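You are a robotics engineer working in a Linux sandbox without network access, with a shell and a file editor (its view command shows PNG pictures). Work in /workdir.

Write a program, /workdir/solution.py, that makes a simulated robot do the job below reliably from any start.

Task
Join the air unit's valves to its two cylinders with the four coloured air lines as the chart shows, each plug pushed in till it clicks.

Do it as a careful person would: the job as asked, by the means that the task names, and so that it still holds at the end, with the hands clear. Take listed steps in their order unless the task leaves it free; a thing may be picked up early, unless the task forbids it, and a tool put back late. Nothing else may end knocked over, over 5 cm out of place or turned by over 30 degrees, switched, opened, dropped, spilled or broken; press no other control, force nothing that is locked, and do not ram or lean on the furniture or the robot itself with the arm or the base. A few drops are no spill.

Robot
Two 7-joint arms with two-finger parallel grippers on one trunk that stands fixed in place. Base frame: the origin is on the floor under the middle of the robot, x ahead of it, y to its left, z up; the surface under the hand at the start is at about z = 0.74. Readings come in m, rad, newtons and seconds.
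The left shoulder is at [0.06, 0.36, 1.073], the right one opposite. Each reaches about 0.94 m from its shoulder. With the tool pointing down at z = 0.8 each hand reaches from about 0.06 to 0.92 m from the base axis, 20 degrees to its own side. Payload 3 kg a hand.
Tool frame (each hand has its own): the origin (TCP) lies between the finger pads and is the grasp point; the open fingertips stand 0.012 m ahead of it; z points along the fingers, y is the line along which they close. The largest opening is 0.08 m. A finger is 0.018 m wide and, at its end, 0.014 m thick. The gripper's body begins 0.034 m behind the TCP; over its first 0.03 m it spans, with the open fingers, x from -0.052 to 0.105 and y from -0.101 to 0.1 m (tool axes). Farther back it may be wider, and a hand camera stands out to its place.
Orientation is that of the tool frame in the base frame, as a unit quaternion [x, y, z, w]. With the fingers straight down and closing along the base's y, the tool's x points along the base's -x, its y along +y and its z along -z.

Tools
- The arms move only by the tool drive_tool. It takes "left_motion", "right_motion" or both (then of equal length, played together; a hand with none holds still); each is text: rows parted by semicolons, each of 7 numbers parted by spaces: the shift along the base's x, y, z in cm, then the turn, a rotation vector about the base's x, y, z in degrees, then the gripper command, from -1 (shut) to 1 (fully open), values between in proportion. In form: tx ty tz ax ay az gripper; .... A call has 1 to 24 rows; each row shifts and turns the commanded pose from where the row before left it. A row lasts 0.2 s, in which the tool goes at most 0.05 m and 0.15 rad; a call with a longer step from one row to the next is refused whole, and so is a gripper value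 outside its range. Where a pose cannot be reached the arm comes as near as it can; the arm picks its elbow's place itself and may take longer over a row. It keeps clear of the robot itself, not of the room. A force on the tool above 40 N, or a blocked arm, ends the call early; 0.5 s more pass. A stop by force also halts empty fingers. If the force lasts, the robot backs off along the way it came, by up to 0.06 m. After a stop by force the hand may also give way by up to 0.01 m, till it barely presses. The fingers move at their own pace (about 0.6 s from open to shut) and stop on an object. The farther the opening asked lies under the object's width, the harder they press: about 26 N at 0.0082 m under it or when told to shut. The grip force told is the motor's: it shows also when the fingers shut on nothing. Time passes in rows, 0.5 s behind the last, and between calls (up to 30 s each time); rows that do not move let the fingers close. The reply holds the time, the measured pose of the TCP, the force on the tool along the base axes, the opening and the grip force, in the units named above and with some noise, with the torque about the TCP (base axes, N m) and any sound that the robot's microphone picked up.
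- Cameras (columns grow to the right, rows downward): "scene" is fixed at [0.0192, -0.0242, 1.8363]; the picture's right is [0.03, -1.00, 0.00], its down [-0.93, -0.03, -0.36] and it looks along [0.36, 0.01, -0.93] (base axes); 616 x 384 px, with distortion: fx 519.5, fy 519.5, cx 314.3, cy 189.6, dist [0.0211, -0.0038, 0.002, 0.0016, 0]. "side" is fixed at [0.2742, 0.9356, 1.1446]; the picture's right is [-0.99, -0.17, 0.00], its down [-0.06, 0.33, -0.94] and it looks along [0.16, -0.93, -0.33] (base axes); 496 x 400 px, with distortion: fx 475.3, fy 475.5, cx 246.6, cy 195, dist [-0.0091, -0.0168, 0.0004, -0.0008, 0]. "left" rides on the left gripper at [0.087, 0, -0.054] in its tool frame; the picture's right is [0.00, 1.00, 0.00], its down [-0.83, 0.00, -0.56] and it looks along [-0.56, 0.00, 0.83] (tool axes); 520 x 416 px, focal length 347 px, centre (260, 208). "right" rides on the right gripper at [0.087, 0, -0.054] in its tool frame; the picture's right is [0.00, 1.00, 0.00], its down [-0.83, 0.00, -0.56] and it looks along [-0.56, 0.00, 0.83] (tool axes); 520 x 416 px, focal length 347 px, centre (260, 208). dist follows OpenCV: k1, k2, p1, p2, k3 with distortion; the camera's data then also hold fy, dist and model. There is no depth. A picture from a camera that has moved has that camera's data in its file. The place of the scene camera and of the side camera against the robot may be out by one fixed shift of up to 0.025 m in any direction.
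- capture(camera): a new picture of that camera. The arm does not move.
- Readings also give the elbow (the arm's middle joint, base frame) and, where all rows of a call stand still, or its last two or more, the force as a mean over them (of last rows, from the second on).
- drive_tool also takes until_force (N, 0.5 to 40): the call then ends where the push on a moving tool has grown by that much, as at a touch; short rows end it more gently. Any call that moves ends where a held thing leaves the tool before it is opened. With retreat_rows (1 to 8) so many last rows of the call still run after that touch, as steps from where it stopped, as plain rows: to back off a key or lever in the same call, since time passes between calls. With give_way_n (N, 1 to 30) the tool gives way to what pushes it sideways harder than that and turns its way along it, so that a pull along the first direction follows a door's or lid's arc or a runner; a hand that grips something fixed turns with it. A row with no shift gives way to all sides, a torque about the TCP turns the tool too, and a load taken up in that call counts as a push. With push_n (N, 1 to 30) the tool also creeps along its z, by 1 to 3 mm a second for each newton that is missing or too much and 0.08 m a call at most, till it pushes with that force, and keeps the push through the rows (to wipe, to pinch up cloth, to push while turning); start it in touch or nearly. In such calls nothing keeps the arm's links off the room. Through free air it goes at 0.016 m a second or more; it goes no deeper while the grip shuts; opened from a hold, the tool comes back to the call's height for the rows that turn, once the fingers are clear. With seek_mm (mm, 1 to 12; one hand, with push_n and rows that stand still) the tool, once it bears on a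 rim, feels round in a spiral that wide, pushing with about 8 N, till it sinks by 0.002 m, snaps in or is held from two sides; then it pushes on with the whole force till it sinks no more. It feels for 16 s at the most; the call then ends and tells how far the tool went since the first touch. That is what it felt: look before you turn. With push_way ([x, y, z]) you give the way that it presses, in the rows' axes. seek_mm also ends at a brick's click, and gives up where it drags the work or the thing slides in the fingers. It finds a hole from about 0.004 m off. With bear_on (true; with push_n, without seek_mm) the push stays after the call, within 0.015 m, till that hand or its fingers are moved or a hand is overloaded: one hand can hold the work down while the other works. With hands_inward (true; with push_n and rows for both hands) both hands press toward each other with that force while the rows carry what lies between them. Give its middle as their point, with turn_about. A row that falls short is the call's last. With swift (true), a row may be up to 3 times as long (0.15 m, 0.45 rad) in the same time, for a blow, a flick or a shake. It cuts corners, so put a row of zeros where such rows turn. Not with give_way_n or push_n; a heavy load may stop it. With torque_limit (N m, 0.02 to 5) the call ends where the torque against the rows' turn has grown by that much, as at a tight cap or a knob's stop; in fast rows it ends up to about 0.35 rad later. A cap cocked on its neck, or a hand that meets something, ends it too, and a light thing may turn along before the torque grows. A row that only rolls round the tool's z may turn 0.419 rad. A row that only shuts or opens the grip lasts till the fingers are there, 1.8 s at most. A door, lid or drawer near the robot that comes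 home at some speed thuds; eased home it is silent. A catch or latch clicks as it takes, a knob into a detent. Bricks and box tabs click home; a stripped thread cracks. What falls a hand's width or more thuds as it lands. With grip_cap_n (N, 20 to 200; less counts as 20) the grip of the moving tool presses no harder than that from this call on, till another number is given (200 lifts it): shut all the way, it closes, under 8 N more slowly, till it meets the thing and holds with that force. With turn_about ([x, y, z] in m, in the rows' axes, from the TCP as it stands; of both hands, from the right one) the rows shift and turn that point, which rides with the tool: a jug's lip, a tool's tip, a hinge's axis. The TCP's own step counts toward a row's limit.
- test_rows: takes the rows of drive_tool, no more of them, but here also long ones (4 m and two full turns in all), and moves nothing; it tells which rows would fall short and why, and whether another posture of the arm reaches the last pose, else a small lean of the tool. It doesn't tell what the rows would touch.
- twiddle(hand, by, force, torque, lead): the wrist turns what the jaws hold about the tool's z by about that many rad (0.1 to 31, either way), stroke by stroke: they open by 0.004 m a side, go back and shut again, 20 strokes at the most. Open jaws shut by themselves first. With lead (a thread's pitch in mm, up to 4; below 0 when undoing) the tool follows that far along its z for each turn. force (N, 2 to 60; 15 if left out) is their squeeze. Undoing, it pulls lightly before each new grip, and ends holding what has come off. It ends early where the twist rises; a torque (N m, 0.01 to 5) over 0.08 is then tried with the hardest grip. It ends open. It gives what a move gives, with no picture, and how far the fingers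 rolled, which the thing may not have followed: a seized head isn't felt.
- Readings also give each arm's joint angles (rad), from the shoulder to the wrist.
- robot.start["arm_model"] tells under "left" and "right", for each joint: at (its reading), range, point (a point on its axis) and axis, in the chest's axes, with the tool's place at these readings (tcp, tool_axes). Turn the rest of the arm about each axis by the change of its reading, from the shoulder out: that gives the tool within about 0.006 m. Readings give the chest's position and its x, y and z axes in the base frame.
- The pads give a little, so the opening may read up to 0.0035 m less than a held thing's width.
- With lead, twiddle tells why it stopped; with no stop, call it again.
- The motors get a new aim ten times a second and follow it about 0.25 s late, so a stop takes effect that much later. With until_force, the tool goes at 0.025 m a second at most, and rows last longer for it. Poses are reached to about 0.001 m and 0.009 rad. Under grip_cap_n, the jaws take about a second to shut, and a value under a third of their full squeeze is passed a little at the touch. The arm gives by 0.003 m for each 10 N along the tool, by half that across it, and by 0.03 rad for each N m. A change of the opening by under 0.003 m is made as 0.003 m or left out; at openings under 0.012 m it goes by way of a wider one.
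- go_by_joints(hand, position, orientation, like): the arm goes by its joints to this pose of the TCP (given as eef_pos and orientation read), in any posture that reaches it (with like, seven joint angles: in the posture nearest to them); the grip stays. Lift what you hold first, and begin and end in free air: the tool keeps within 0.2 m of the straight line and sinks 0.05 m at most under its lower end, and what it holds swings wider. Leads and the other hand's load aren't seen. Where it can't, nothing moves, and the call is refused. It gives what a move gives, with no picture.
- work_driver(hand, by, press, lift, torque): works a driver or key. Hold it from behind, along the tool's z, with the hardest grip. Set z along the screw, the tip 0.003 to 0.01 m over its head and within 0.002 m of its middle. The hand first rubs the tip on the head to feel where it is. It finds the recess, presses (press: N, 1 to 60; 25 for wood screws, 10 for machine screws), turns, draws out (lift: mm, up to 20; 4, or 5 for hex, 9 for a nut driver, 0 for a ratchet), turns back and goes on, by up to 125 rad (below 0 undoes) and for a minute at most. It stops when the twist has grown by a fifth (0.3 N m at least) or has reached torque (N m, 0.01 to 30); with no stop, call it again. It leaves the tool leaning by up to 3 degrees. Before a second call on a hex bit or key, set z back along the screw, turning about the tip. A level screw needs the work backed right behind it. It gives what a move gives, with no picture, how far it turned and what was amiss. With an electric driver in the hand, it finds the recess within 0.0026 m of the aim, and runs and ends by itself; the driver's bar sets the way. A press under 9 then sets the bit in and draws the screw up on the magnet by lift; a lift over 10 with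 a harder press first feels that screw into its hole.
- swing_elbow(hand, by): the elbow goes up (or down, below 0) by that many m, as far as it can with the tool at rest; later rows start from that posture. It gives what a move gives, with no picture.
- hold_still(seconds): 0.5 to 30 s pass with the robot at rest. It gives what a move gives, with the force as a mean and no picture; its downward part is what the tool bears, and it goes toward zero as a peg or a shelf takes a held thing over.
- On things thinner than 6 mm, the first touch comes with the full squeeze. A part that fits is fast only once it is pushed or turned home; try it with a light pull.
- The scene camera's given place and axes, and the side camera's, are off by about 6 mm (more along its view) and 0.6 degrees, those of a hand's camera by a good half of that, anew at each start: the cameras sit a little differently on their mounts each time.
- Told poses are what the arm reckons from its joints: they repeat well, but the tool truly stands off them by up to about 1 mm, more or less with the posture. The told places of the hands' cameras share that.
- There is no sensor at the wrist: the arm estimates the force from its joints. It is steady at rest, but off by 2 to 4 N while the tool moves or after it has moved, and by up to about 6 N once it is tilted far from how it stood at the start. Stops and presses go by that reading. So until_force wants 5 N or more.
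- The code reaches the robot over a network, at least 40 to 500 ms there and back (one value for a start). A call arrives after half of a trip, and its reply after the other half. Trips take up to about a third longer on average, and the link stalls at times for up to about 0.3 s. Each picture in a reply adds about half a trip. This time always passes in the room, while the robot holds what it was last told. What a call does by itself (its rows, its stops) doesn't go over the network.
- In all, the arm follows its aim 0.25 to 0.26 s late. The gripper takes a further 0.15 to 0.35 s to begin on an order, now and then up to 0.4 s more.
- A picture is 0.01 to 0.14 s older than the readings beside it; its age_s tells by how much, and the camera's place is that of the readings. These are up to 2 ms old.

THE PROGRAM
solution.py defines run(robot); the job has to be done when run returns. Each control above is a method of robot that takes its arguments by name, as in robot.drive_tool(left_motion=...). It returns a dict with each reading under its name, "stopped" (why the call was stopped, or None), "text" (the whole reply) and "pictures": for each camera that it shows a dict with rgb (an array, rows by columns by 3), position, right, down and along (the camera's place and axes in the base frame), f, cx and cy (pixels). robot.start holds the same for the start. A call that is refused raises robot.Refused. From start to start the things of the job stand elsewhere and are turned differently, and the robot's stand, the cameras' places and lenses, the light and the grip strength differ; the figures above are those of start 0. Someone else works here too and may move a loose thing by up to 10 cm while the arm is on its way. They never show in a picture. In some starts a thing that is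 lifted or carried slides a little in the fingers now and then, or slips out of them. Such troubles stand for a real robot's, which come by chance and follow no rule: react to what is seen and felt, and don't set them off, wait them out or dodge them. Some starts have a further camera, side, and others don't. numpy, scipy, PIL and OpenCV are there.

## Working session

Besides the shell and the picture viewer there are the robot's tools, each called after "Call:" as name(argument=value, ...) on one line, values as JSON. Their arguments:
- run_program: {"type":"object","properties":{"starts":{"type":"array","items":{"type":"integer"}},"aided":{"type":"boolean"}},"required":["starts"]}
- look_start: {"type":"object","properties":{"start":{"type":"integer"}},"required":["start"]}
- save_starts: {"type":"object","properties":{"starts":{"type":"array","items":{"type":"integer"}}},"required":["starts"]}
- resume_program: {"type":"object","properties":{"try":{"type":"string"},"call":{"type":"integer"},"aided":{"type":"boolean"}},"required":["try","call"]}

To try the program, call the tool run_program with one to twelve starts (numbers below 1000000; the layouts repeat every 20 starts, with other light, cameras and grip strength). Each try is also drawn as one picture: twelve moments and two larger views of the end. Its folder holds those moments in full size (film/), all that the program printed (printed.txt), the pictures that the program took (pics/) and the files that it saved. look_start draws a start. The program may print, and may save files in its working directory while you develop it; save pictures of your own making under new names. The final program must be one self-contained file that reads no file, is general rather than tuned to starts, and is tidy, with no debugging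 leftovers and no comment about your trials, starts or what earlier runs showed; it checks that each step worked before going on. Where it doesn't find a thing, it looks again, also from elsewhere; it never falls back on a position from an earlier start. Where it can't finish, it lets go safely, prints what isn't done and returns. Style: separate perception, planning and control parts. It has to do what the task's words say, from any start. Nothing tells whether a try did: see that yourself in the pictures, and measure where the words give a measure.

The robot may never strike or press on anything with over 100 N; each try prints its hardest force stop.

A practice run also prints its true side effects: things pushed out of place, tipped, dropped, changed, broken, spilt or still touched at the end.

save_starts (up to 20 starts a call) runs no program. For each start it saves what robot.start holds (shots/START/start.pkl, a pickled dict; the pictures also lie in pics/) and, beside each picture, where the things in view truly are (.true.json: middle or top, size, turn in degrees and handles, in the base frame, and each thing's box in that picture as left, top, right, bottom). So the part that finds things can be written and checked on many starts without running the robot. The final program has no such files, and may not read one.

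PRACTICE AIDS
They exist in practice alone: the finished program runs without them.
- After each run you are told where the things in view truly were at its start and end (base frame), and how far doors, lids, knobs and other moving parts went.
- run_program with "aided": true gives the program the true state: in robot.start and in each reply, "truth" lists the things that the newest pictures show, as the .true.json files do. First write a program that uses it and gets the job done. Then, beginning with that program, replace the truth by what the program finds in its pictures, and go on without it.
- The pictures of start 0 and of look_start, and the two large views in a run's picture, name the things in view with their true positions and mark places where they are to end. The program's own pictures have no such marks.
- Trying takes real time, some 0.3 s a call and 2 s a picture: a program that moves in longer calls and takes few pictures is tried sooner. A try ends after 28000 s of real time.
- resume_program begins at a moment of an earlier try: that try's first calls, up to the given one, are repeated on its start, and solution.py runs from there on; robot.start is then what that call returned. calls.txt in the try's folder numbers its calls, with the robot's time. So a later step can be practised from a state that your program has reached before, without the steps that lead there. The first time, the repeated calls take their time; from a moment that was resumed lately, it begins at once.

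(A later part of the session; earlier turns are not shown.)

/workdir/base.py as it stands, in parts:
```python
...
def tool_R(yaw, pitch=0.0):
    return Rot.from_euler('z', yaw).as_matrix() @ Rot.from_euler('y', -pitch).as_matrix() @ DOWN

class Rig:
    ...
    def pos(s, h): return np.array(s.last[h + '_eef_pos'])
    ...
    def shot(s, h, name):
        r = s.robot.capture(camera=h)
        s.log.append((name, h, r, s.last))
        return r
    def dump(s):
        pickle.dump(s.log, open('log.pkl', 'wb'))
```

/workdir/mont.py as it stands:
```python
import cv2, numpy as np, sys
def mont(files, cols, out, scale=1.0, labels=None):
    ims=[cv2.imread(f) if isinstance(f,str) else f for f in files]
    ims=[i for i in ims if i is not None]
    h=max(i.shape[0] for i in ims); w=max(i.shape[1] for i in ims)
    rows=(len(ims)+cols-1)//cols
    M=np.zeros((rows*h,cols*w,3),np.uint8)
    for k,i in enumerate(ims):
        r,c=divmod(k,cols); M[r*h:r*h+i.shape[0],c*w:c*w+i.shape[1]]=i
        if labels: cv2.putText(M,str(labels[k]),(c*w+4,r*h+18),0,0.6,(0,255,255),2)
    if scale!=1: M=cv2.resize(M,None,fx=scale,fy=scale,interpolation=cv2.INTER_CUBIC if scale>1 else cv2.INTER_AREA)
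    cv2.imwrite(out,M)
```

View /workdir/v/a.png

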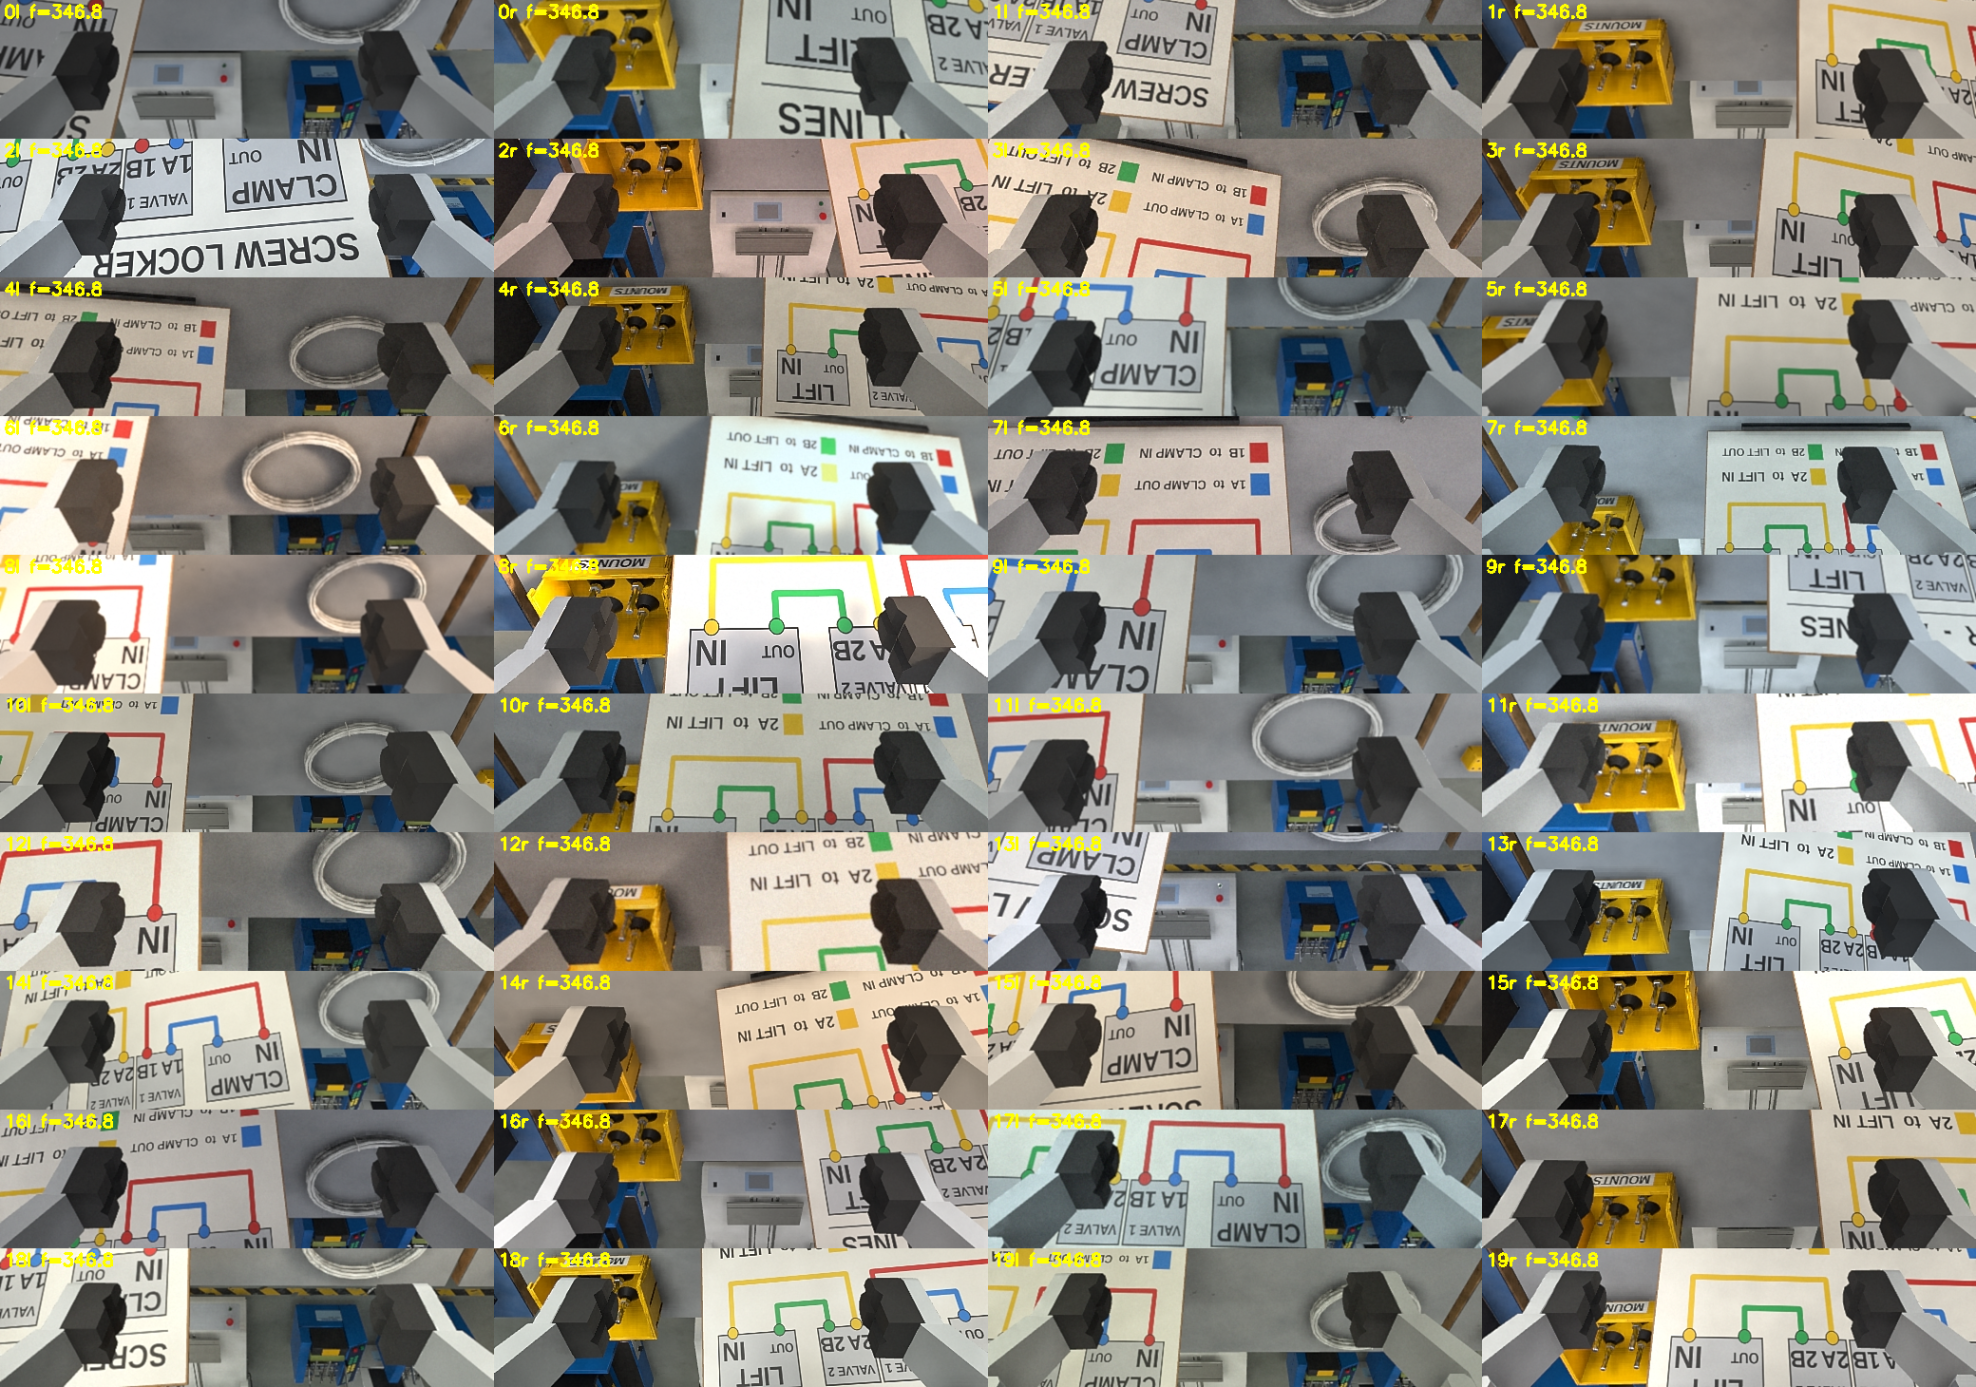

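View /workdir/v/c.png

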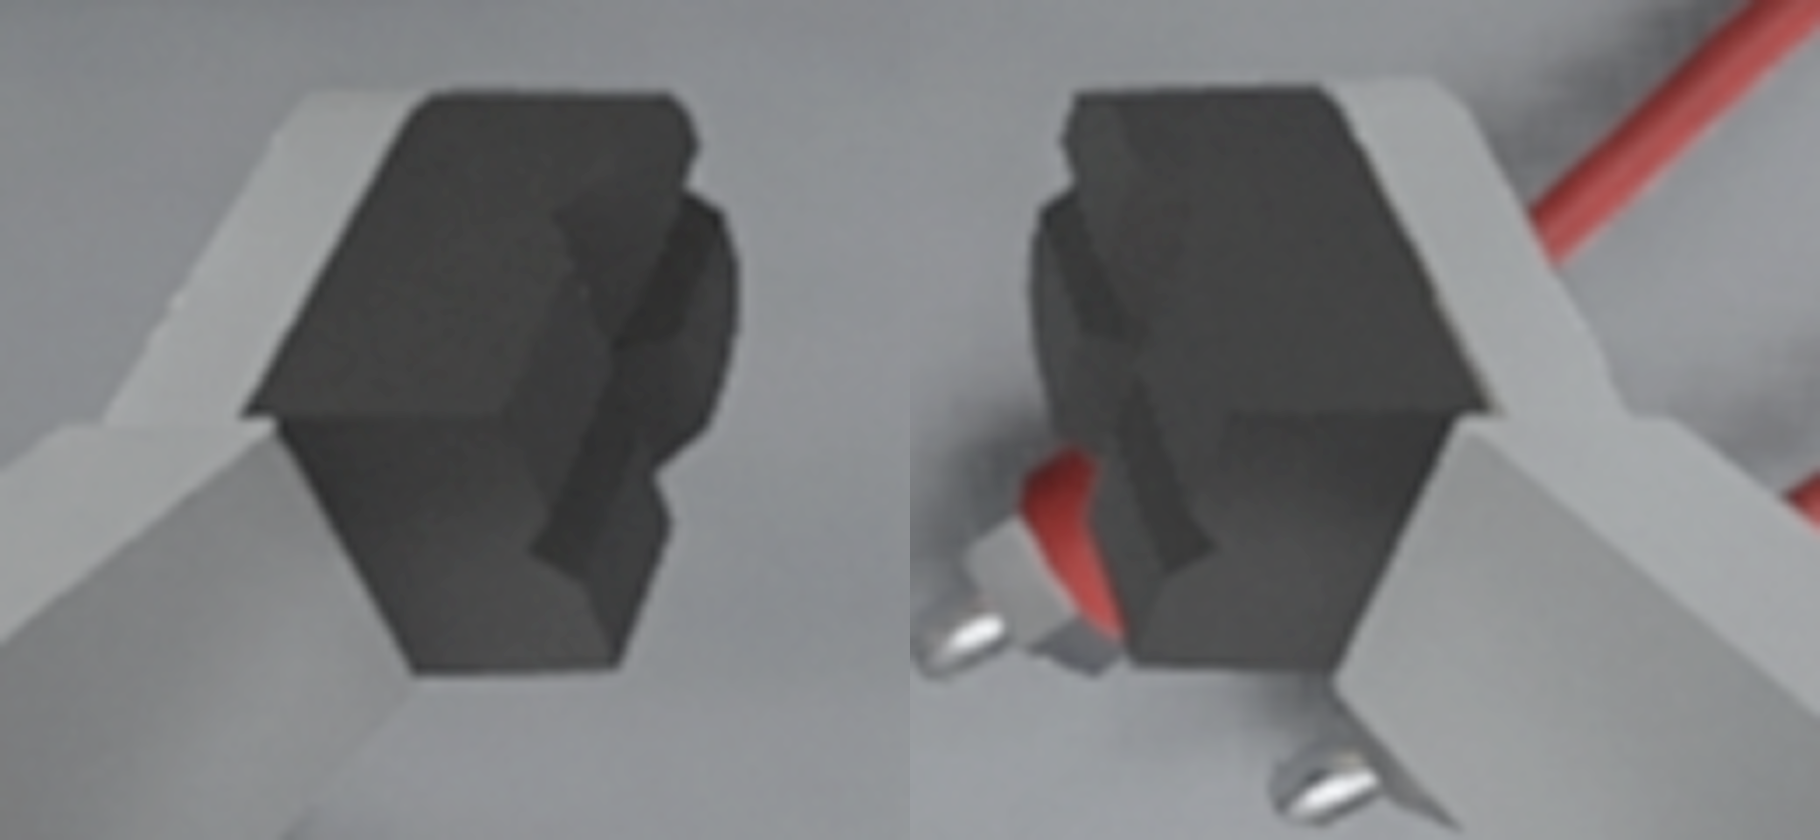

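```bash
cd /workdir; cat > exp5.py <<'E'
def both(g, tl, tr, grip=1.0):
    out = {}; n = 1; D = {}
    for h, (p, R) in (('left', tl), ('right', tr)):
        d = np.array(p) - g.pos(h); w = Rot.from_matrix(R @ g.R(h).T).as_rotvec(); D[h] = (d, w)
        n = int(max(n, np.ceil(np.linalg.norm(d) / 0.045), np.ceil(np.linalg.norm(w) / 0.13)))
    for h, (d, w) in D.items():
        out[h + '_motion'] = '; '.join([' '.join('%.4f' % v for v in list(d / n * 100) + list(np.degrees(w / n)) + [grip])] * n)
    g.last = g.robot.drive_tool(**out)
    print(g.pos('left'), g.pos('right'), g.last['stopped'], g.last['time'])
def run(robot):
    g = Rig(robot)
    g.log.append(('start', None, robot.start, robot.start))
    both(g, ([0.33, 0.30, 1.10], tool_R(0)), ([0.33, -0.30, 1.10], tool_R(0)))
    g.shot('left', 'B'); g.shot('right', 'B')
    both(g, ([0.45, 0.02, 1.15], tool_R(0, np.radians(22))), ([0.45, -0.36, 0.95], tool_R(0)))
    g.shot('left', 'chart'); g.shot('right', 'C')
    both(g, ([0.45, 0.2, 0.92], tool_R(0)), ([0.45, -0.2, 0.92], tool_R(0)), 0.0)
    g.shot('left', 'D'); g.shot('right', 'D')
    g.dump()
E
cat base.py exp5.py > solution.py
```

```text
(no output)
```

Call:
run_program(starts=[20,21,22,23,24,25,26,27,28,29,30,31], aided=true)

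```text
start 20: the program ran to its end; ended at 9 s after 9 calls; force stops 0; side effects: none; picture: runs/007_start20/film.png
truly, at the start (base frame, m): blue air line middle [0.473, -0.372, 0.743]; blue tube plug middle [0.556, -0.321, 0.747], turned -71.0 degrees; blue tube plug middle [0.57, -0.362, 0.747], turned -71.0 degrees; red air line middle [0.525, 0.463, 0.743]; red tube plug middle [0.617, 0.428, 0.747], turned -124.0 degrees; red tube plug middle [0.592, 0.392, 0.747], turned -124.0 degrees; yellow air line middle [0.363, 0.3, 0.743]; yellow tube plug middle [0.453, 0.338, 0.747], turned -80.0 degrees; yellow tube plug middle [0.461, 0.295, 0.747], turned -80.0 degrees; green air line middle [0.295, -0.468, 0.743]; green tube plug middle [0.381, -0.423, 0.747], turned -75.0 degrees; green tube plug middle [0.392, -0.465, 0.747], turned -75.0 degrees; air line chart middle [0.668, -0.044, 0.875], turned -100.0 degrees
truly, at the end (base frame, m): blue air line middle [0.473, -0.372, 0.743]; blue tube plug middle [0.556, -0.321, 0.747], turned -71.0 degrees; blue tube plug middle [0.57, -0.362, 0.747], turned -71.0 degrees; red air line middle [0.525, 0.463, 0.743]; red tube plug middle [0.617, 0.428, 0.747], turned -124.0 degrees; red tube plug middle [0.592, 0.392, 0.747], turned -124.0 degrees; yellow air line middle [0.363, 0.3, 0.743]; yellow tube plug middle [0.453, 0.338, 0.747], turned -80.0 degrees; yellow tube plug middle [0.461, 0.295, 0.747], turned -80.0 degrees; green air line middle [0.295, -0.468, 0.743]; green tube plug middle [0.381, -0.423, 0.747], turned -75.0 degrees; green tube plug middle [0.392, -0.465, 0.747], turned -75.0 degrees; air line chart middle [0.668, -0.044, 0.875], turned -100.0 degrees
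[0.3299 0.2999 1.0998] [ 0.3299 -0.3001  1.0996] None 2.2
[0.4494 0.0212 1.1512] [ 0.4499 -0.3594  0.951 ] None 5.3
[0.4508 0.1983 0.9198] [ 0.4502 -0.2009  0.9194] None 8.5

start 21: the program ran to its end; ended at 9 s after 9 calls; force stops 0; side effects: none; picture: runs/007_start21/film.png
truly, at the start (base frame, m): blue air line middle [0.526, -0.3, 0.743]; blue tube plug middle [0.624, -0.323, 0.747], turned -125.0 degrees; blue tube plug middle [0.599, -0.359, 0.747], turned -125.0 degrees; red air line middle [0.564, 0.349, 0.743]; red tube plug middle [0.658, 0.375, 0.747], turned -88.0 degrees; red tube plug middle [0.66, 0.331, 0.747], turned -88.0 degrees; yellow air line middle [0.38, 0.331, 0.743]; yellow tube plug middle [0.477, 0.34, 0.747], turned -98.0 degrees; yellow tube plug middle [0.471, 0.296, 0.747], turned -98.0 degrees; green air line middle [0.322, -0.455, 0.743]; green tube plug middle [0.403, -0.401, 0.747], turned -69.0 degrees; green tube plug middle [0.419, -0.442, 0.747], turned -69.0 degrees; air line chart middle [0.768, 0.031, 0.875], turned -102.0 degrees
truly, at the end (base frame, m): blue air line middle [0.526, -0.3, 0.743]; blue tube plug middle [0.624, -0.323, 0.747], turned -125.0 degrees; blue tube plug middle [0.599, -0.359, 0.747], turned -125.0 degrees; red air line middle [0.564, 0.349, 0.743]; red tube plug middle [0.658, 0.375, 0.747], turned -88.0 degrees; red tube plug middle [0.66, 0.331, 0.747], turned -88.0 degrees; yellow air line middle [0.38, 0.331, 0.743]; yellow tube plug middle [0.477, 0.34, 0.747], turned -98.0 degrees; yellow tube plug middle [0.471, 0.296, 0.747], turned -98.0 degrees; green air line middle [0.322, -0.455, 0.743]; green tube plug middle [0.403, -0.401, 0.747],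 turned -69.0 degrees; green tube plug middle [0.419, -0.442, 0.747], turned -69.0 degrees; air line chart middle [0.768, 0.031, 0.875], turned -102.0 degrees
[0.3309 0.3008 1.0996] [ 0.3315 -0.3     1.0994] None 2.8
[0.4488 0.0205 1.1505] [ 0.4481 -0.3594  0.9514] None 5.9
[0.4504 0.199  0.9203] [ 0.4504 -0.2003  0.9196] None 9.0

start 22: the program ran to its end; ended at 8 s after 9 calls; force stops 0; side effects: none; picture: runs/007_start22/film.png
truly, at the start (base frame, m): blue air line middle [0.273, -0.245, 0.743]; blue tube plug middle [0.364, -0.28, 0.747], turned -124.0 degrees; blue tube plug middle [0.34, -0.316, 0.747], turned -124.0 degrees; red air line middle [0.471, 0.348, 0.743]; red tube plug middle [0.569, 0.346, 0.747], turned -104.0 degrees; red tube plug middle [0.558, 0.303, 0.747], turned -104.0 degrees; yellow air line middle [0.375, 0.26, 0.743]; yellow tube plug middle [0.469, 0.234, 0.747], turned -118.0 degrees; yellow tube plug middle [0.449, 0.195, 0.747], turned -118.0 degrees; green air line middle [0.294, -0.447, 0.743]; green tube plug middle [0.384, -0.484, 0.747], turned -126.0 degrees; green tube plug middle [0.358, -0.52, 0.747], turned -126.0 degrees; air line chart middle [0.741, -0.07, 0.875], turned -81.0 degrees
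truly, at the end (base frame, m): blue air line middle [0.273, -0.245, 0.743]; blue tube plug middle [0.364, -0.28, 0.747], turned -124.0 degrees; blue tube plug middle [0.34, -0.316, 0.747], turned -124.0 degrees; red air line middle [0.471, 0.348, 0.743]; red tube plug middle [0.569, 0.346, 0.747], turned -104.0 degrees; red tube plug middle [0.558, 0.303, 0.747], turned -104.0 degrees; yellow air line middle [0.375, 0.26, 0.743]; yellow tube plug middle [0.469, 0.234, 0.747], turned -118.0 degrees; yellow tube plug middle [0.449, 0.195, 0.747], turned -118.0 degrees; green air line middle [0.294, -0.447, 0.743]; green tube plug middle [0.384, -0.484, 0.747], turned -126.0 degrees; green tube plug middle [0.358, -0.52, 0.747], turned -126.0 degrees; air line chart middle [0.741, -0.07, 0.875], turned -81.0 degrees; tied tube coil middle [0.85, 0.31, 0.751], turned -160.0 degrees
[0.3299 0.2991 1.0992] [ 0.3298 -0.3004  1.0998] None 2.0
[0.4501 0.0202 1.1504] [ 0.4503 -0.359   0.9496] None 4.6
[0.4506 0.2006 0.9206] [ 0.4501 -0.1996  0.9204] None 7.2

start 23: the program ran to its end; ended at 8 s after 9 calls; force stops 0; side effects: none; picture: runs/007_start23/film.png
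truly, at the start (base frame, m): blue air line middle [0.601, -0.263, 0.743]; blue tube plug middle [0.692, -0.228, 0.747], turned -82.0 degrees; blue tube plug middle [0.699, -0.271, 0.747], turned -82.0 degrees; red air line middle [0.598, 0.38, 0.743]; red tube plug middle [0.677, 0.439, 0.747], turned -66.0 degrees; red tube plug middle [0.694, 0.399, 0.747], turned -66.0 degrees; yellow air line middle [0.377, 0.24, 0.743]; yellow tube plug middle [0.467, 0.277, 0.747], turned -81.0 degrees; yellow tube plug middle [0.474, 0.234, 0.747], turned -81.0 degrees; green air line middle [0.443, -0.371, 0.743]; green tube plug middle [0.533, -0.335, 0.747], turned -81.0 degrees; green tube plug middle [0.54, -0.378, 0.747], turned -81.0 degrees
truly, at the end (base frame, m): blue air line middle [0.601, -0.263, 0.743]; blue tube plug middle [0.692, -0.228, 0.747], turned -82.0 degrees; blue tube plug middle [0.699, -0.271, 0.747], turned -82.0 degrees; red air line middle [0.598, 0.38, 0.743]; red tube plug middle [0.677, 0.439, 0.747], turned -66.0 degrees; red tube plug middle [0.694, 0.399, 0.747], turned -66.0 degrees; yellow air line middle [0.377, 0.24, 0.743]; yellow tube plug middle [0.467, 0.277, 0.747], turned -81.0 degrees; yellow tube plug middle [0.474, 0.234, 0.747], turned -81.0 degrees; green air line middle [0.443, -0.371, 0.743]; green tube plug middle [0.533, -0.335, 0.747], turned -81.0 degrees; green tube plug middle [0.54, -0.378, 0.747], turned -81.0 degrees; air line chart middle [0.846, 0.068, 0.875], turned -106.0 degrees
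[0.3307 0.3004 1.1001] [ 0.3313 -0.3001  1.1001] None 2.5
[0.4489 0.0191 1.1506] [ 0.4502 -0.3603  0.9504] None 4.8
[0.4504 0.1992 0.9196] [ 0.4493 -0.2005  0.9199] None 7.9

start 24: the program ran to its end; ended at 13 s after 9 calls; force stops 0; side effects: none; picture: runs/007_start24/film.png
truly, at the start (base frame, m): blue air line middle [0.579, -0.239, 0.743]; blue tube plug middle [0.679, -0.234, 0.747], turned -112.0 degrees; blue tube plug middle [0.663, -0.274, 0.747], turned -111.0 degrees; red air line middle [0.608, 0.32, 0.743]; red tube plug middle [0.689, 0.361, 0.747], turned -62.0 degrees; red tube plug middle [0.71, 0.322, 0.747], turned -62.0 degrees; yellow air line middle [0.409, 0.393, 0.743]; yellow tube plug middle [0.501, 0.362, 0.747], turned -122.0 degrees; yellow tube plug middle [0.478, 0.324, 0.747], turned -122.0 degrees; green air line middle [0.44, -0.383, 0.743]; green tube plug middle [0.527, -0.34, 0.747], turned -77.0 degrees; green tube plug middle [0.537, -0.383, 0.747], turned -77.0 degrees; air line chart middle [0.869, 0.026, 0.875], turned -96.0 degrees
truly, at the end (base frame, m): blue air line middle [0.579, -0.239, 0.743]; blue tube plug middle [0.679, -0.234, 0.747], turned -112.0 degrees; blue tube plug middle [0.663, -0.274, 0.747], turned -111.0 degrees; red air line middle [0.608, 0.32, 0.743]; red tube plug middle [0.689, 0.361, 0.747], turned -62.0 degrees; red tube plug middle [0.71, 0.322, 0.747], turned -62.0 degrees; yellow air line middle [0.409, 0.393, 0.743]; yellow tube plug middle [0.501, 0.362, 0.747], turned -122.0 degrees; yellow tube plug middle [0.478, 0.324, 0.747], turned -122.0 degrees; green air line middle [0.44, -0.383, 0.743]; green tube plug middle [0.527, -0.34, 0.747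], turned -77.0 degrees; green tube plug middle [0.537, -0.383, 0.747], turned -77.0 degrees
[0.3291 0.3007 1.0993] [ 0.331  -0.2999  1.1002] None 3.1
[0.4508 0.0205 1.15  ] [ 0.4488 -0.3593  0.9496] None 7.5
[0.4503 0.1987 0.9196] [ 0.4505 -0.2015  0.9204] None 11.9

start 25: the program ran to its end; ended at 9 s after 9 calls; force stops 0; side effects: none; picture: runs/007_start25/film.png
truly, at the start (base frame, m): blue air line middle [0.509, -0.15, 0.746]; blue tube plug middle [0.605, -0.125, 0.747], turned -93.0 degrees; blue tube plug middle [0.603, -0.169, 0.747], turned -93.0 degrees; red air line middle [0.414, 0.501, 0.743]; red tube plug middle [0.496, 0.555, 0.747], turned -69.0 degrees; red tube plug middle [0.511, 0.514, 0.747], turned -69.0 degrees; yellow air line middle [0.312, 0.431, 0.743]; yellow tube plug middle [0.409, 0.442, 0.747], turned -96.0 degrees; yellow tube plug middle [0.404, 0.398, 0.747], turned -96.0 degrees; green air line middle [0.501, -0.325, 0.743]; green tube plug middle [0.579, -0.266, 0.747], turned -66.0 degrees; green tube plug middle [0.597, -0.306, 0.747], turned -66.0 degrees; air line chart middle [0.742, 0.122, 0.875], turned -93.0 degrees
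truly, at the end (base frame, m): blue air line middle [0.509, -0.15, 0.746]; blue tube plug middle [0.605, -0.125, 0.747], turned -93.0 degrees; blue tube plug middle [0.603, -0.169, 0.747], turned -93.0 degrees; red air line middle [0.414, 0.501, 0.743]; red tube plug middle [0.496, 0.555, 0.747], turned -69.0 degrees; red tube plug middle [0.511, 0.514, 0.747], turned -69.0 degrees; yellow air line middle [0.312, 0.431, 0.743]; yellow tube plug middle [0.409, 0.442, 0.747], turned -96.0 degrees; yellow tube plug middle [0.404, 0.398, 0.747], turned -96.0 degrees; green air line middle [0.501, -0.325, 0.743]; green tube plug middle [0.579, -0.266, 0.747], turned -66.0 degrees; green tube plug middle [0.597, -0.306, 0.747], turned -66.0 degrees; air line chart middle [0.742, 0.122, 0.875], turned -93.0 degrees
[0.3297 0.2997 1.0994] [ 0.3303 -0.3     1.1   ] None 1.8
[0.4496 0.0208 1.1508] [ 0.4499 -0.3596  0.9514] None 5.1
[0.4507 0.1984 0.92  ] [ 0.4503 -0.2004  0.9192] None 8.6

start 26: the program ran to its end; ended at 12 s after 9 calls; force stops 0; side effects: none; picture: runs/007_start26/film.png
truly, at the start (base frame, m): blue air line middle [0.454, -0.204, 0.743]; blue tube plug middle [0.548, -0.229, 0.747], turned -118.0 degrees; blue tube plug middle [0.528, -0.268, 0.747], turned -118.0 degrees; red air line middle [0.515, 0.421, 0.743]; red tube plug middle [0.578, 0.495, 0.747], turned -53.0 degrees; red tube plug middle [0.605, 0.46, 0.747], turned -53.0 degrees; yellow air line middle [0.665, 0.351, 0.743]; yellow tube plug middle [0.763, 0.35, 0.747], turned -103.0 degrees; yellow tube plug middle [0.753, 0.307, 0.747], turned -103.0 degrees; green air line middle [0.622, -0.291, 0.743]; green tube plug middle [0.716, -0.267, 0.747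], turned -89.0 degrees; green tube plug middle [0.717, -0.31, 0.747], turned -89.0 degrees; air line chart middle [0.876, -0.005, 0.875], turned -98.0 degrees
truly, at the end (base frame, m): blue air line middle [0.454, -0.204, 0.743]; blue tube plug middle [0.548, -0.229, 0.747], turned -118.0 degrees; blue tube plug middle [0.528, -0.268, 0.747], turned -118.0 degrees; red air line middle [0.515, 0.421, 0.743]; red tube plug middle [0.578, 0.495, 0.747], turned -53.0 degrees; red tube plug middle [0.605, 0.46, 0.747], turned -53.0 degrees; yellow air line middle [0.665, 0.351, 0.743]; yellow tube plug middle [0.763, 0.35, 0.747], turned -103.0 degrees; yellow tube plug middle [0.753, 0.307, 0.747], turned -103.0 degrees; green air line middle [0.622, -0.291, 0.743]; green tube plug middle [0.716, -0.267, 0.747], turned -89.0 degrees; green tube plug middle [0.717, -0.31, 0.747], turned -89.0 degrees
[0.3305 0.3005 1.0994] [ 0.3305 -0.2993  1.0998] None 3.1
[0.4487 0.02   1.1501] [ 0.4494 -0.3601  0.9511] None 7.0
[0.4504 0.1985 0.9204] [ 0.4494 -0.2011  0.9194] None 11.1

start 27: the program ran to its end; ended at 7 s after 9 calls; force stops 0; side effects: none; picture: runs/007_start27/film.png
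truly, at the start (base frame, m): blue air line middle [0.485, -0.19, 0.743]; blue tube plug middle [0.58, -0.21, 0.747], turned -115.0 degrees; blue tube plug middle [0.562, -0.25, 0.747], turned -115.0 degrees; red air line middle [0.628, 0.495, 0.743]; red tube plug middle [0.726, 0.498, 0.747], turned -102.0 degrees; red tube plug middle [0.717, 0.454, 0.747], turned -102.0 degrees; yellow air line middle [0.611, 0.367, 0.743]; yellow tube plug middle [0.693, 0.403, 0.747], turned -64.0 degrees; yellow tube plug middle [0.712, 0.364, 0.747], turned -64.0 degrees; green air line middle [0.632, -0.362, 0.743]; green tube plug middle [0.696, -0.288, 0.747], turned -54.0 degrees; green tube plug middle [0.722, -0.324, 0.747], turned -54.0 degrees
truly, at the end (base frame, m): blue air line middle [0.485, -0.19, 0.743]; blue tube plug middle [0.58, -0.21, 0.747], turned -115.0 degrees; blue tube plug middle [0.562, -0.25, 0.747], turned -115.0 degrees; red air line middle [0.628, 0.495, 0.743]; red tube plug middle [0.726, 0.498, 0.747], turned -102.0 degrees; red tube plug middle [0.717, 0.454, 0.747], turned -102.0 degrees; yellow air line middle [0.611, 0.367, 0.743]; yellow tube plug middle [0.693, 0.403, 0.747], turned -64.0 degrees; yellow tube plug middle [0.712, 0.364, 0.747], turned -64.0 degrees; green air line middle [0.632, -0.362, 0.743]; green tube plug middle [0.696, -0.288, 0.747], turned -54.0 degrees; green tube plug middle [0.722, -0.324, 0.747], turned -54.0 degrees; air line chart middle [0.828, 0.115, 0.875], turned -90.0 degrees
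[0.3297 0.3    1.0998] [ 0.3304 -0.2993  1.1   ] None 2.7
[0.4499 0.0195 1.1506] [ 0.4505 -0.3596  0.9505] None 4.9
[0.4502 0.2003 0.9204] [ 0.4492 -0.2007  0.9194] None 7.0

start 28: the program ran to its end; ended at 14 s after 9 calls; force stops 0; side effects: none; picture: runs/007_start28/film.png
truly, at the start (base frame, m): blue air line middle [0.314, -0.205, 0.743]; blue tube plug middle [0.41, -0.222, 0.747], turned -113.0 degrees; blue tube plug middle [0.392, -0.262, 0.747], turned -113.0 degrees; red air line middle [0.498, 0.465, 0.743]; red tube plug middle [0.595, 0.479, 0.747], turned -95.0 degrees; red tube plug middle [0.591, 0.435, 0.747], turned -95.0 degrees; yellow air line middle [0.554, 0.358, 0.743]; yellow tube plug middle [0.652, 0.361, 0.747], turned -101.0 degrees; yellow tube plug middle [0.644, 0.318, 0.747], turned -101.0 degrees; green air line middle [0.406, -0.357, 0.743]; green tube plug middle [0.503, -0.369, 0.747], turned -110.0 degrees; green tube plug middle [0.487, -0.411, 0.747], turned -110.0 degrees; air line chart middle [0.771, -0.076, 0.875], turned -89.0 degrees
truly, at the end (base frame, m): blue air line middle [0.314, -0.205, 0.743]; blue tube plug middle [0.41, -0.222, 0.747], turned -113.0 degrees; blue tube plug middle [0.392, -0.262, 0.747], turned -113.0 degrees; red air line middle [0.498, 0.465, 0.743]; red tube plug middle [0.595, 0.479, 0.747], turned -95.0 degrees; red tube plug middle [0.591, 0.435, 0.747], turned -95.0 degrees; yellow air line middle [0.554, 0.358, 0.743]; yellow tube plug middle [0.652, 0.361, 0.747], turned -101.0 degrees; yellow tube plug middle [0.644, 0.318, 0.747], turned -101.0 degrees; green air line middle [0.406, -0.357, 0.743]; green tube plug middle [0.503, -0.369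, 0.747], turned -110.0 degrees; green tube plug middle [0.487, -0.411, 0.747], turned -110.0 degrees; air line chart middle [0.771, -0.076, 0.875], turned -89.0 degrees
[0.3298 0.3002 1.0993] [ 0.3307 -0.2995  1.1001] None 3.2
[0.45   0.0194 1.1505] [ 0.4483 -0.3597  0.9507] None 7.9
[0.4497 0.2007 0.9198] [ 0.4502 -0.2011  0.9197] None 12.6

start 29: the program ran to its end; ended at 8 s after 9 calls; force stops 0; side effects: none; picture: runs/007_start29/film.png
truly, at the start (base frame, m): blue air line middle [0.507, -0.405, 0.743]; blue tube plug middle [0.593, -0.376, 0.747], turned -71.0 degrees; blue tube plug middle [0.607, -0.417, 0.747], turned -71.0 degrees; red air line middle [0.569, 0.288, 0.743]; red tube plug middle [0.655, 0.326, 0.747], turned -80.0 degrees; red tube plug middle [0.663, 0.283, 0.747], turned -80.0 degrees; yellow air line middle [0.406, 0.297, 0.743]; yellow tube plug middle [0.504, 0.289, 0.747], turned -108.0 degrees; yellow tube plug middle [0.49, 0.248, 0.747], turned -108.0 degrees; green air line middle [0.379, -0.485, 0.743]; green tube plug middle [0.465, -0.44, 0.747], turned -76.0 degrees; green tube plug middle [0.476, -0.482, 0.747], turned -76.0 degrees; air line chart middle [0.714, -0.095, 0.875], turned -96.0 degrees; tied tube coil middle [0.9, 0.36, 0.751], turned -160.0 degrees
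truly, at the end (base frame, m): blue air line middle [0.507, -0.405, 0.743]; blue tube plug middle [0.593, -0.376, 0.747], turned -71.0 degrees; blue tube plug middle [0.607, -0.417, 0.747], turned -71.0 degrees; red air line middle [0.569, 0.288, 0.743]; red tube plug middle [0.655, 0.326, 0.747], turned -80.0 degrees; red tube plug middle [0.663, 0.283, 0.747], turned -80.0 degrees; yellow air line middle [0.406, 0.297, 0.743]; yellow tube plug middle [0.504, 0.289, 0.747], turned -108.0 degrees; yellow tube plug middle [0.49, 0.248, 0.747], turned -108.0 degrees; green air line middle [0.379, -0.485, 0.743]; green tube plug middle [0.465, -0.44, 0.747], turned -76.0 degrees; green tube plug middle [0.476, -0.482, 0.747], turned -76.0 degrees; air line chart middle [0.714, -0.095, 0.875], turned -96.0 degrees
[0.3308 0.2994 1.1001] [ 0.331  -0.2993  1.0995] None 3.0
[0.4495 0.0205 1.1506] [ 0.4496 -0.3605  0.9498] None 5.4
[0.4504 0.1992 0.9206] [ 0.4499 -0.2001  0.9204] None 7.7

start 30: the program ran to its end; ended at 8 s after 9 calls; force stops 0; side effects: none; picture: runs/007_start30/film.png
truly, at the start (base frame, m): blue air line middle [0.472, -0.33, 0.743]; blue tube plug middle [0.568, -0.312, 0.747], turned -93.0 degrees; blue tube plug middle [0.566, -0.356, 0.747], turned -93.0 degrees; red air line middle [0.661, 0.411, 0.743]; red tube plug middle [0.752, 0.375, 0.747], turned -125.0 degrees; red tube plug middle [0.727, 0.339, 0.747], turned -125.0 degrees; yellow air line middle [0.555, 0.361, 0.743]; yellow tube plug middle [0.653, 0.353, 0.747], turned -108.0 degrees; yellow tube plug middle [0.64, 0.311, 0.747], turned -108.0 degrees; green air line middle [0.403, -0.407, 0.743]; green tube plug middle [0.496, -0.378,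 0.747], turned -86.0 degrees; green tube plug middle [0.499, -0.422, 0.747], turned -86.0 degrees; air line chart middle [0.803, -0.107, 0.875], turned -91.0 degrees
truly, at the end (base frame, m): blue air line middle [0.472, -0.33, 0.743]; blue tube plug middle [0.568, -0.312, 0.747], turned -93.0 degrees; blue tube plug middle [0.566, -0.356, 0.747], turned -93.0 degrees; red air line middle [0.661, 0.411, 0.743]; red tube plug middle [0.752, 0.375, 0.747], turned -125.0 degrees; red tube plug middle [0.727, 0.339, 0.747], turned -125.0 degrees; yellow air line middle [0.555, 0.361, 0.743]; yellow tube plug middle [0.653, 0.353, 0.747], turned -108.0 degrees; yellow tube plug middle [0.64, 0.311, 0.747], turned -108.0 degrees; green air line middle [0.403, -0.407, 0.743]; green tube plug middle [0.496, -0.378, 0.747], turned -86.0 degrees; green tube plug middle [0.499, -0.422, 0.747], turned -86.0 degrees; air line chart middle [0.803, -0.107, 0.875], turned -91.0 degrees
[0.33 0.3  1.1 ] [ 0.3309 -0.3003  1.1005] None 2.5
[0.4488 0.0214 1.1499] [ 0.4485 -0.3585  0.9494] None 5.4
[0.4506 0.1983 0.9202] [ 0.45   -0.2016  0.9204] None 8.3

start 31: the program ran to its end; ended at 9 s after 9 calls; force stops 0; side effects: none; picture: runs/007_start31/film.png
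truly, at the start (base frame, m): blue air line middle [0.588, -0.281, 0.743]; blue tube plug middle [0.665, -0.222, 0.747], turned -65.0 degrees; blue tube plug middle [0.683, -0.262, 0.747], turned -65.0 degrees; red air line middle [0.542, 0.417, 0.743]; red tube plug middle [0.624, 0.471, 0.747], turned -70.0 degrees; red tube plug middle [0.639, 0.429, 0.747], turned -69.0 degrees; yellow air line middle [0.462, 0.372, 0.744]; yellow tube plug middle [0.561, 0.375, 0.747], turned -101.0 degrees; yellow tube plug middle [0.551, 0.329, 0.747], turned -103.0 degrees; green air line middle [0.55, -0.382, 0.743]; green tube plug middle [0.648, -0.38, 0.747], turned -102.0 degrees; green tube plug middle [0.639, -0.423, 0.747], turned -102.0 degrees; air line chart middle [0.804, 0.013, 0.875], turned -87.0 degrees
truly, at the end (base frame, m): blue air line middle [0.588, -0.281, 0.743]; blue tube plug middle [0.665, -0.222, 0.747], turned -65.0 degrees; blue tube plug middle [0.683, -0.262, 0.747], turned -65.0 degrees; red air line middle [0.542, 0.417, 0.743]; red tube plug middle [0.624, 0.471, 0.747], turned -70.0 degrees; red tube plug middle [0.639, 0.429, 0.747], turned -69.0 degrees; yellow air line middle [0.462, 0.372, 0.744]; yellow tube plug middle [0.561, 0.375, 0.747], turned -101.0 degrees; yellow tube plug middle [0.551, 0.329, 0.747], turned -103.0 degrees; green air line middle [0.55, -0.382, 0.743]; green tube plug middle [0.648, -0.38, 0.747], turned -102.0 degrees; green tube plug middle [0.639, -0.423, 0.747], turned -102.0 degrees; air line chart middle [0.804, 0.013, 0.875], turned -87.0 degrees
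[0.3308 0.3011 1.0998] [ 0.3308 -0.2994  1.0996] None 2.7
[0.4493 0.0196 1.1504] [ 0.4485 -0.3601  0.9499] None 5.8
[0.4498 0.1993 0.9204] [ 0.4506 -0.2008  0.9199] None 8.8
```

```bash
cd /workdir; python3 -c "
from mont import *
import pickle
ims=[];lab=[]
for s in (22,25,26,28,31):
    L=pickle.load(open(f'runs/007_start{s}/log.pkl','rb'))
    for n,h,r,_ in L[1:]:
        if n=='C': continue
        ims.append(r['pictures'][h]['rgb'][:,:,::-1].copy()); lab.append(f'{s} {n} {h}')
mont(ims,5,'v/a.png',0.75,lab)
"
```

```text
(no output)
```

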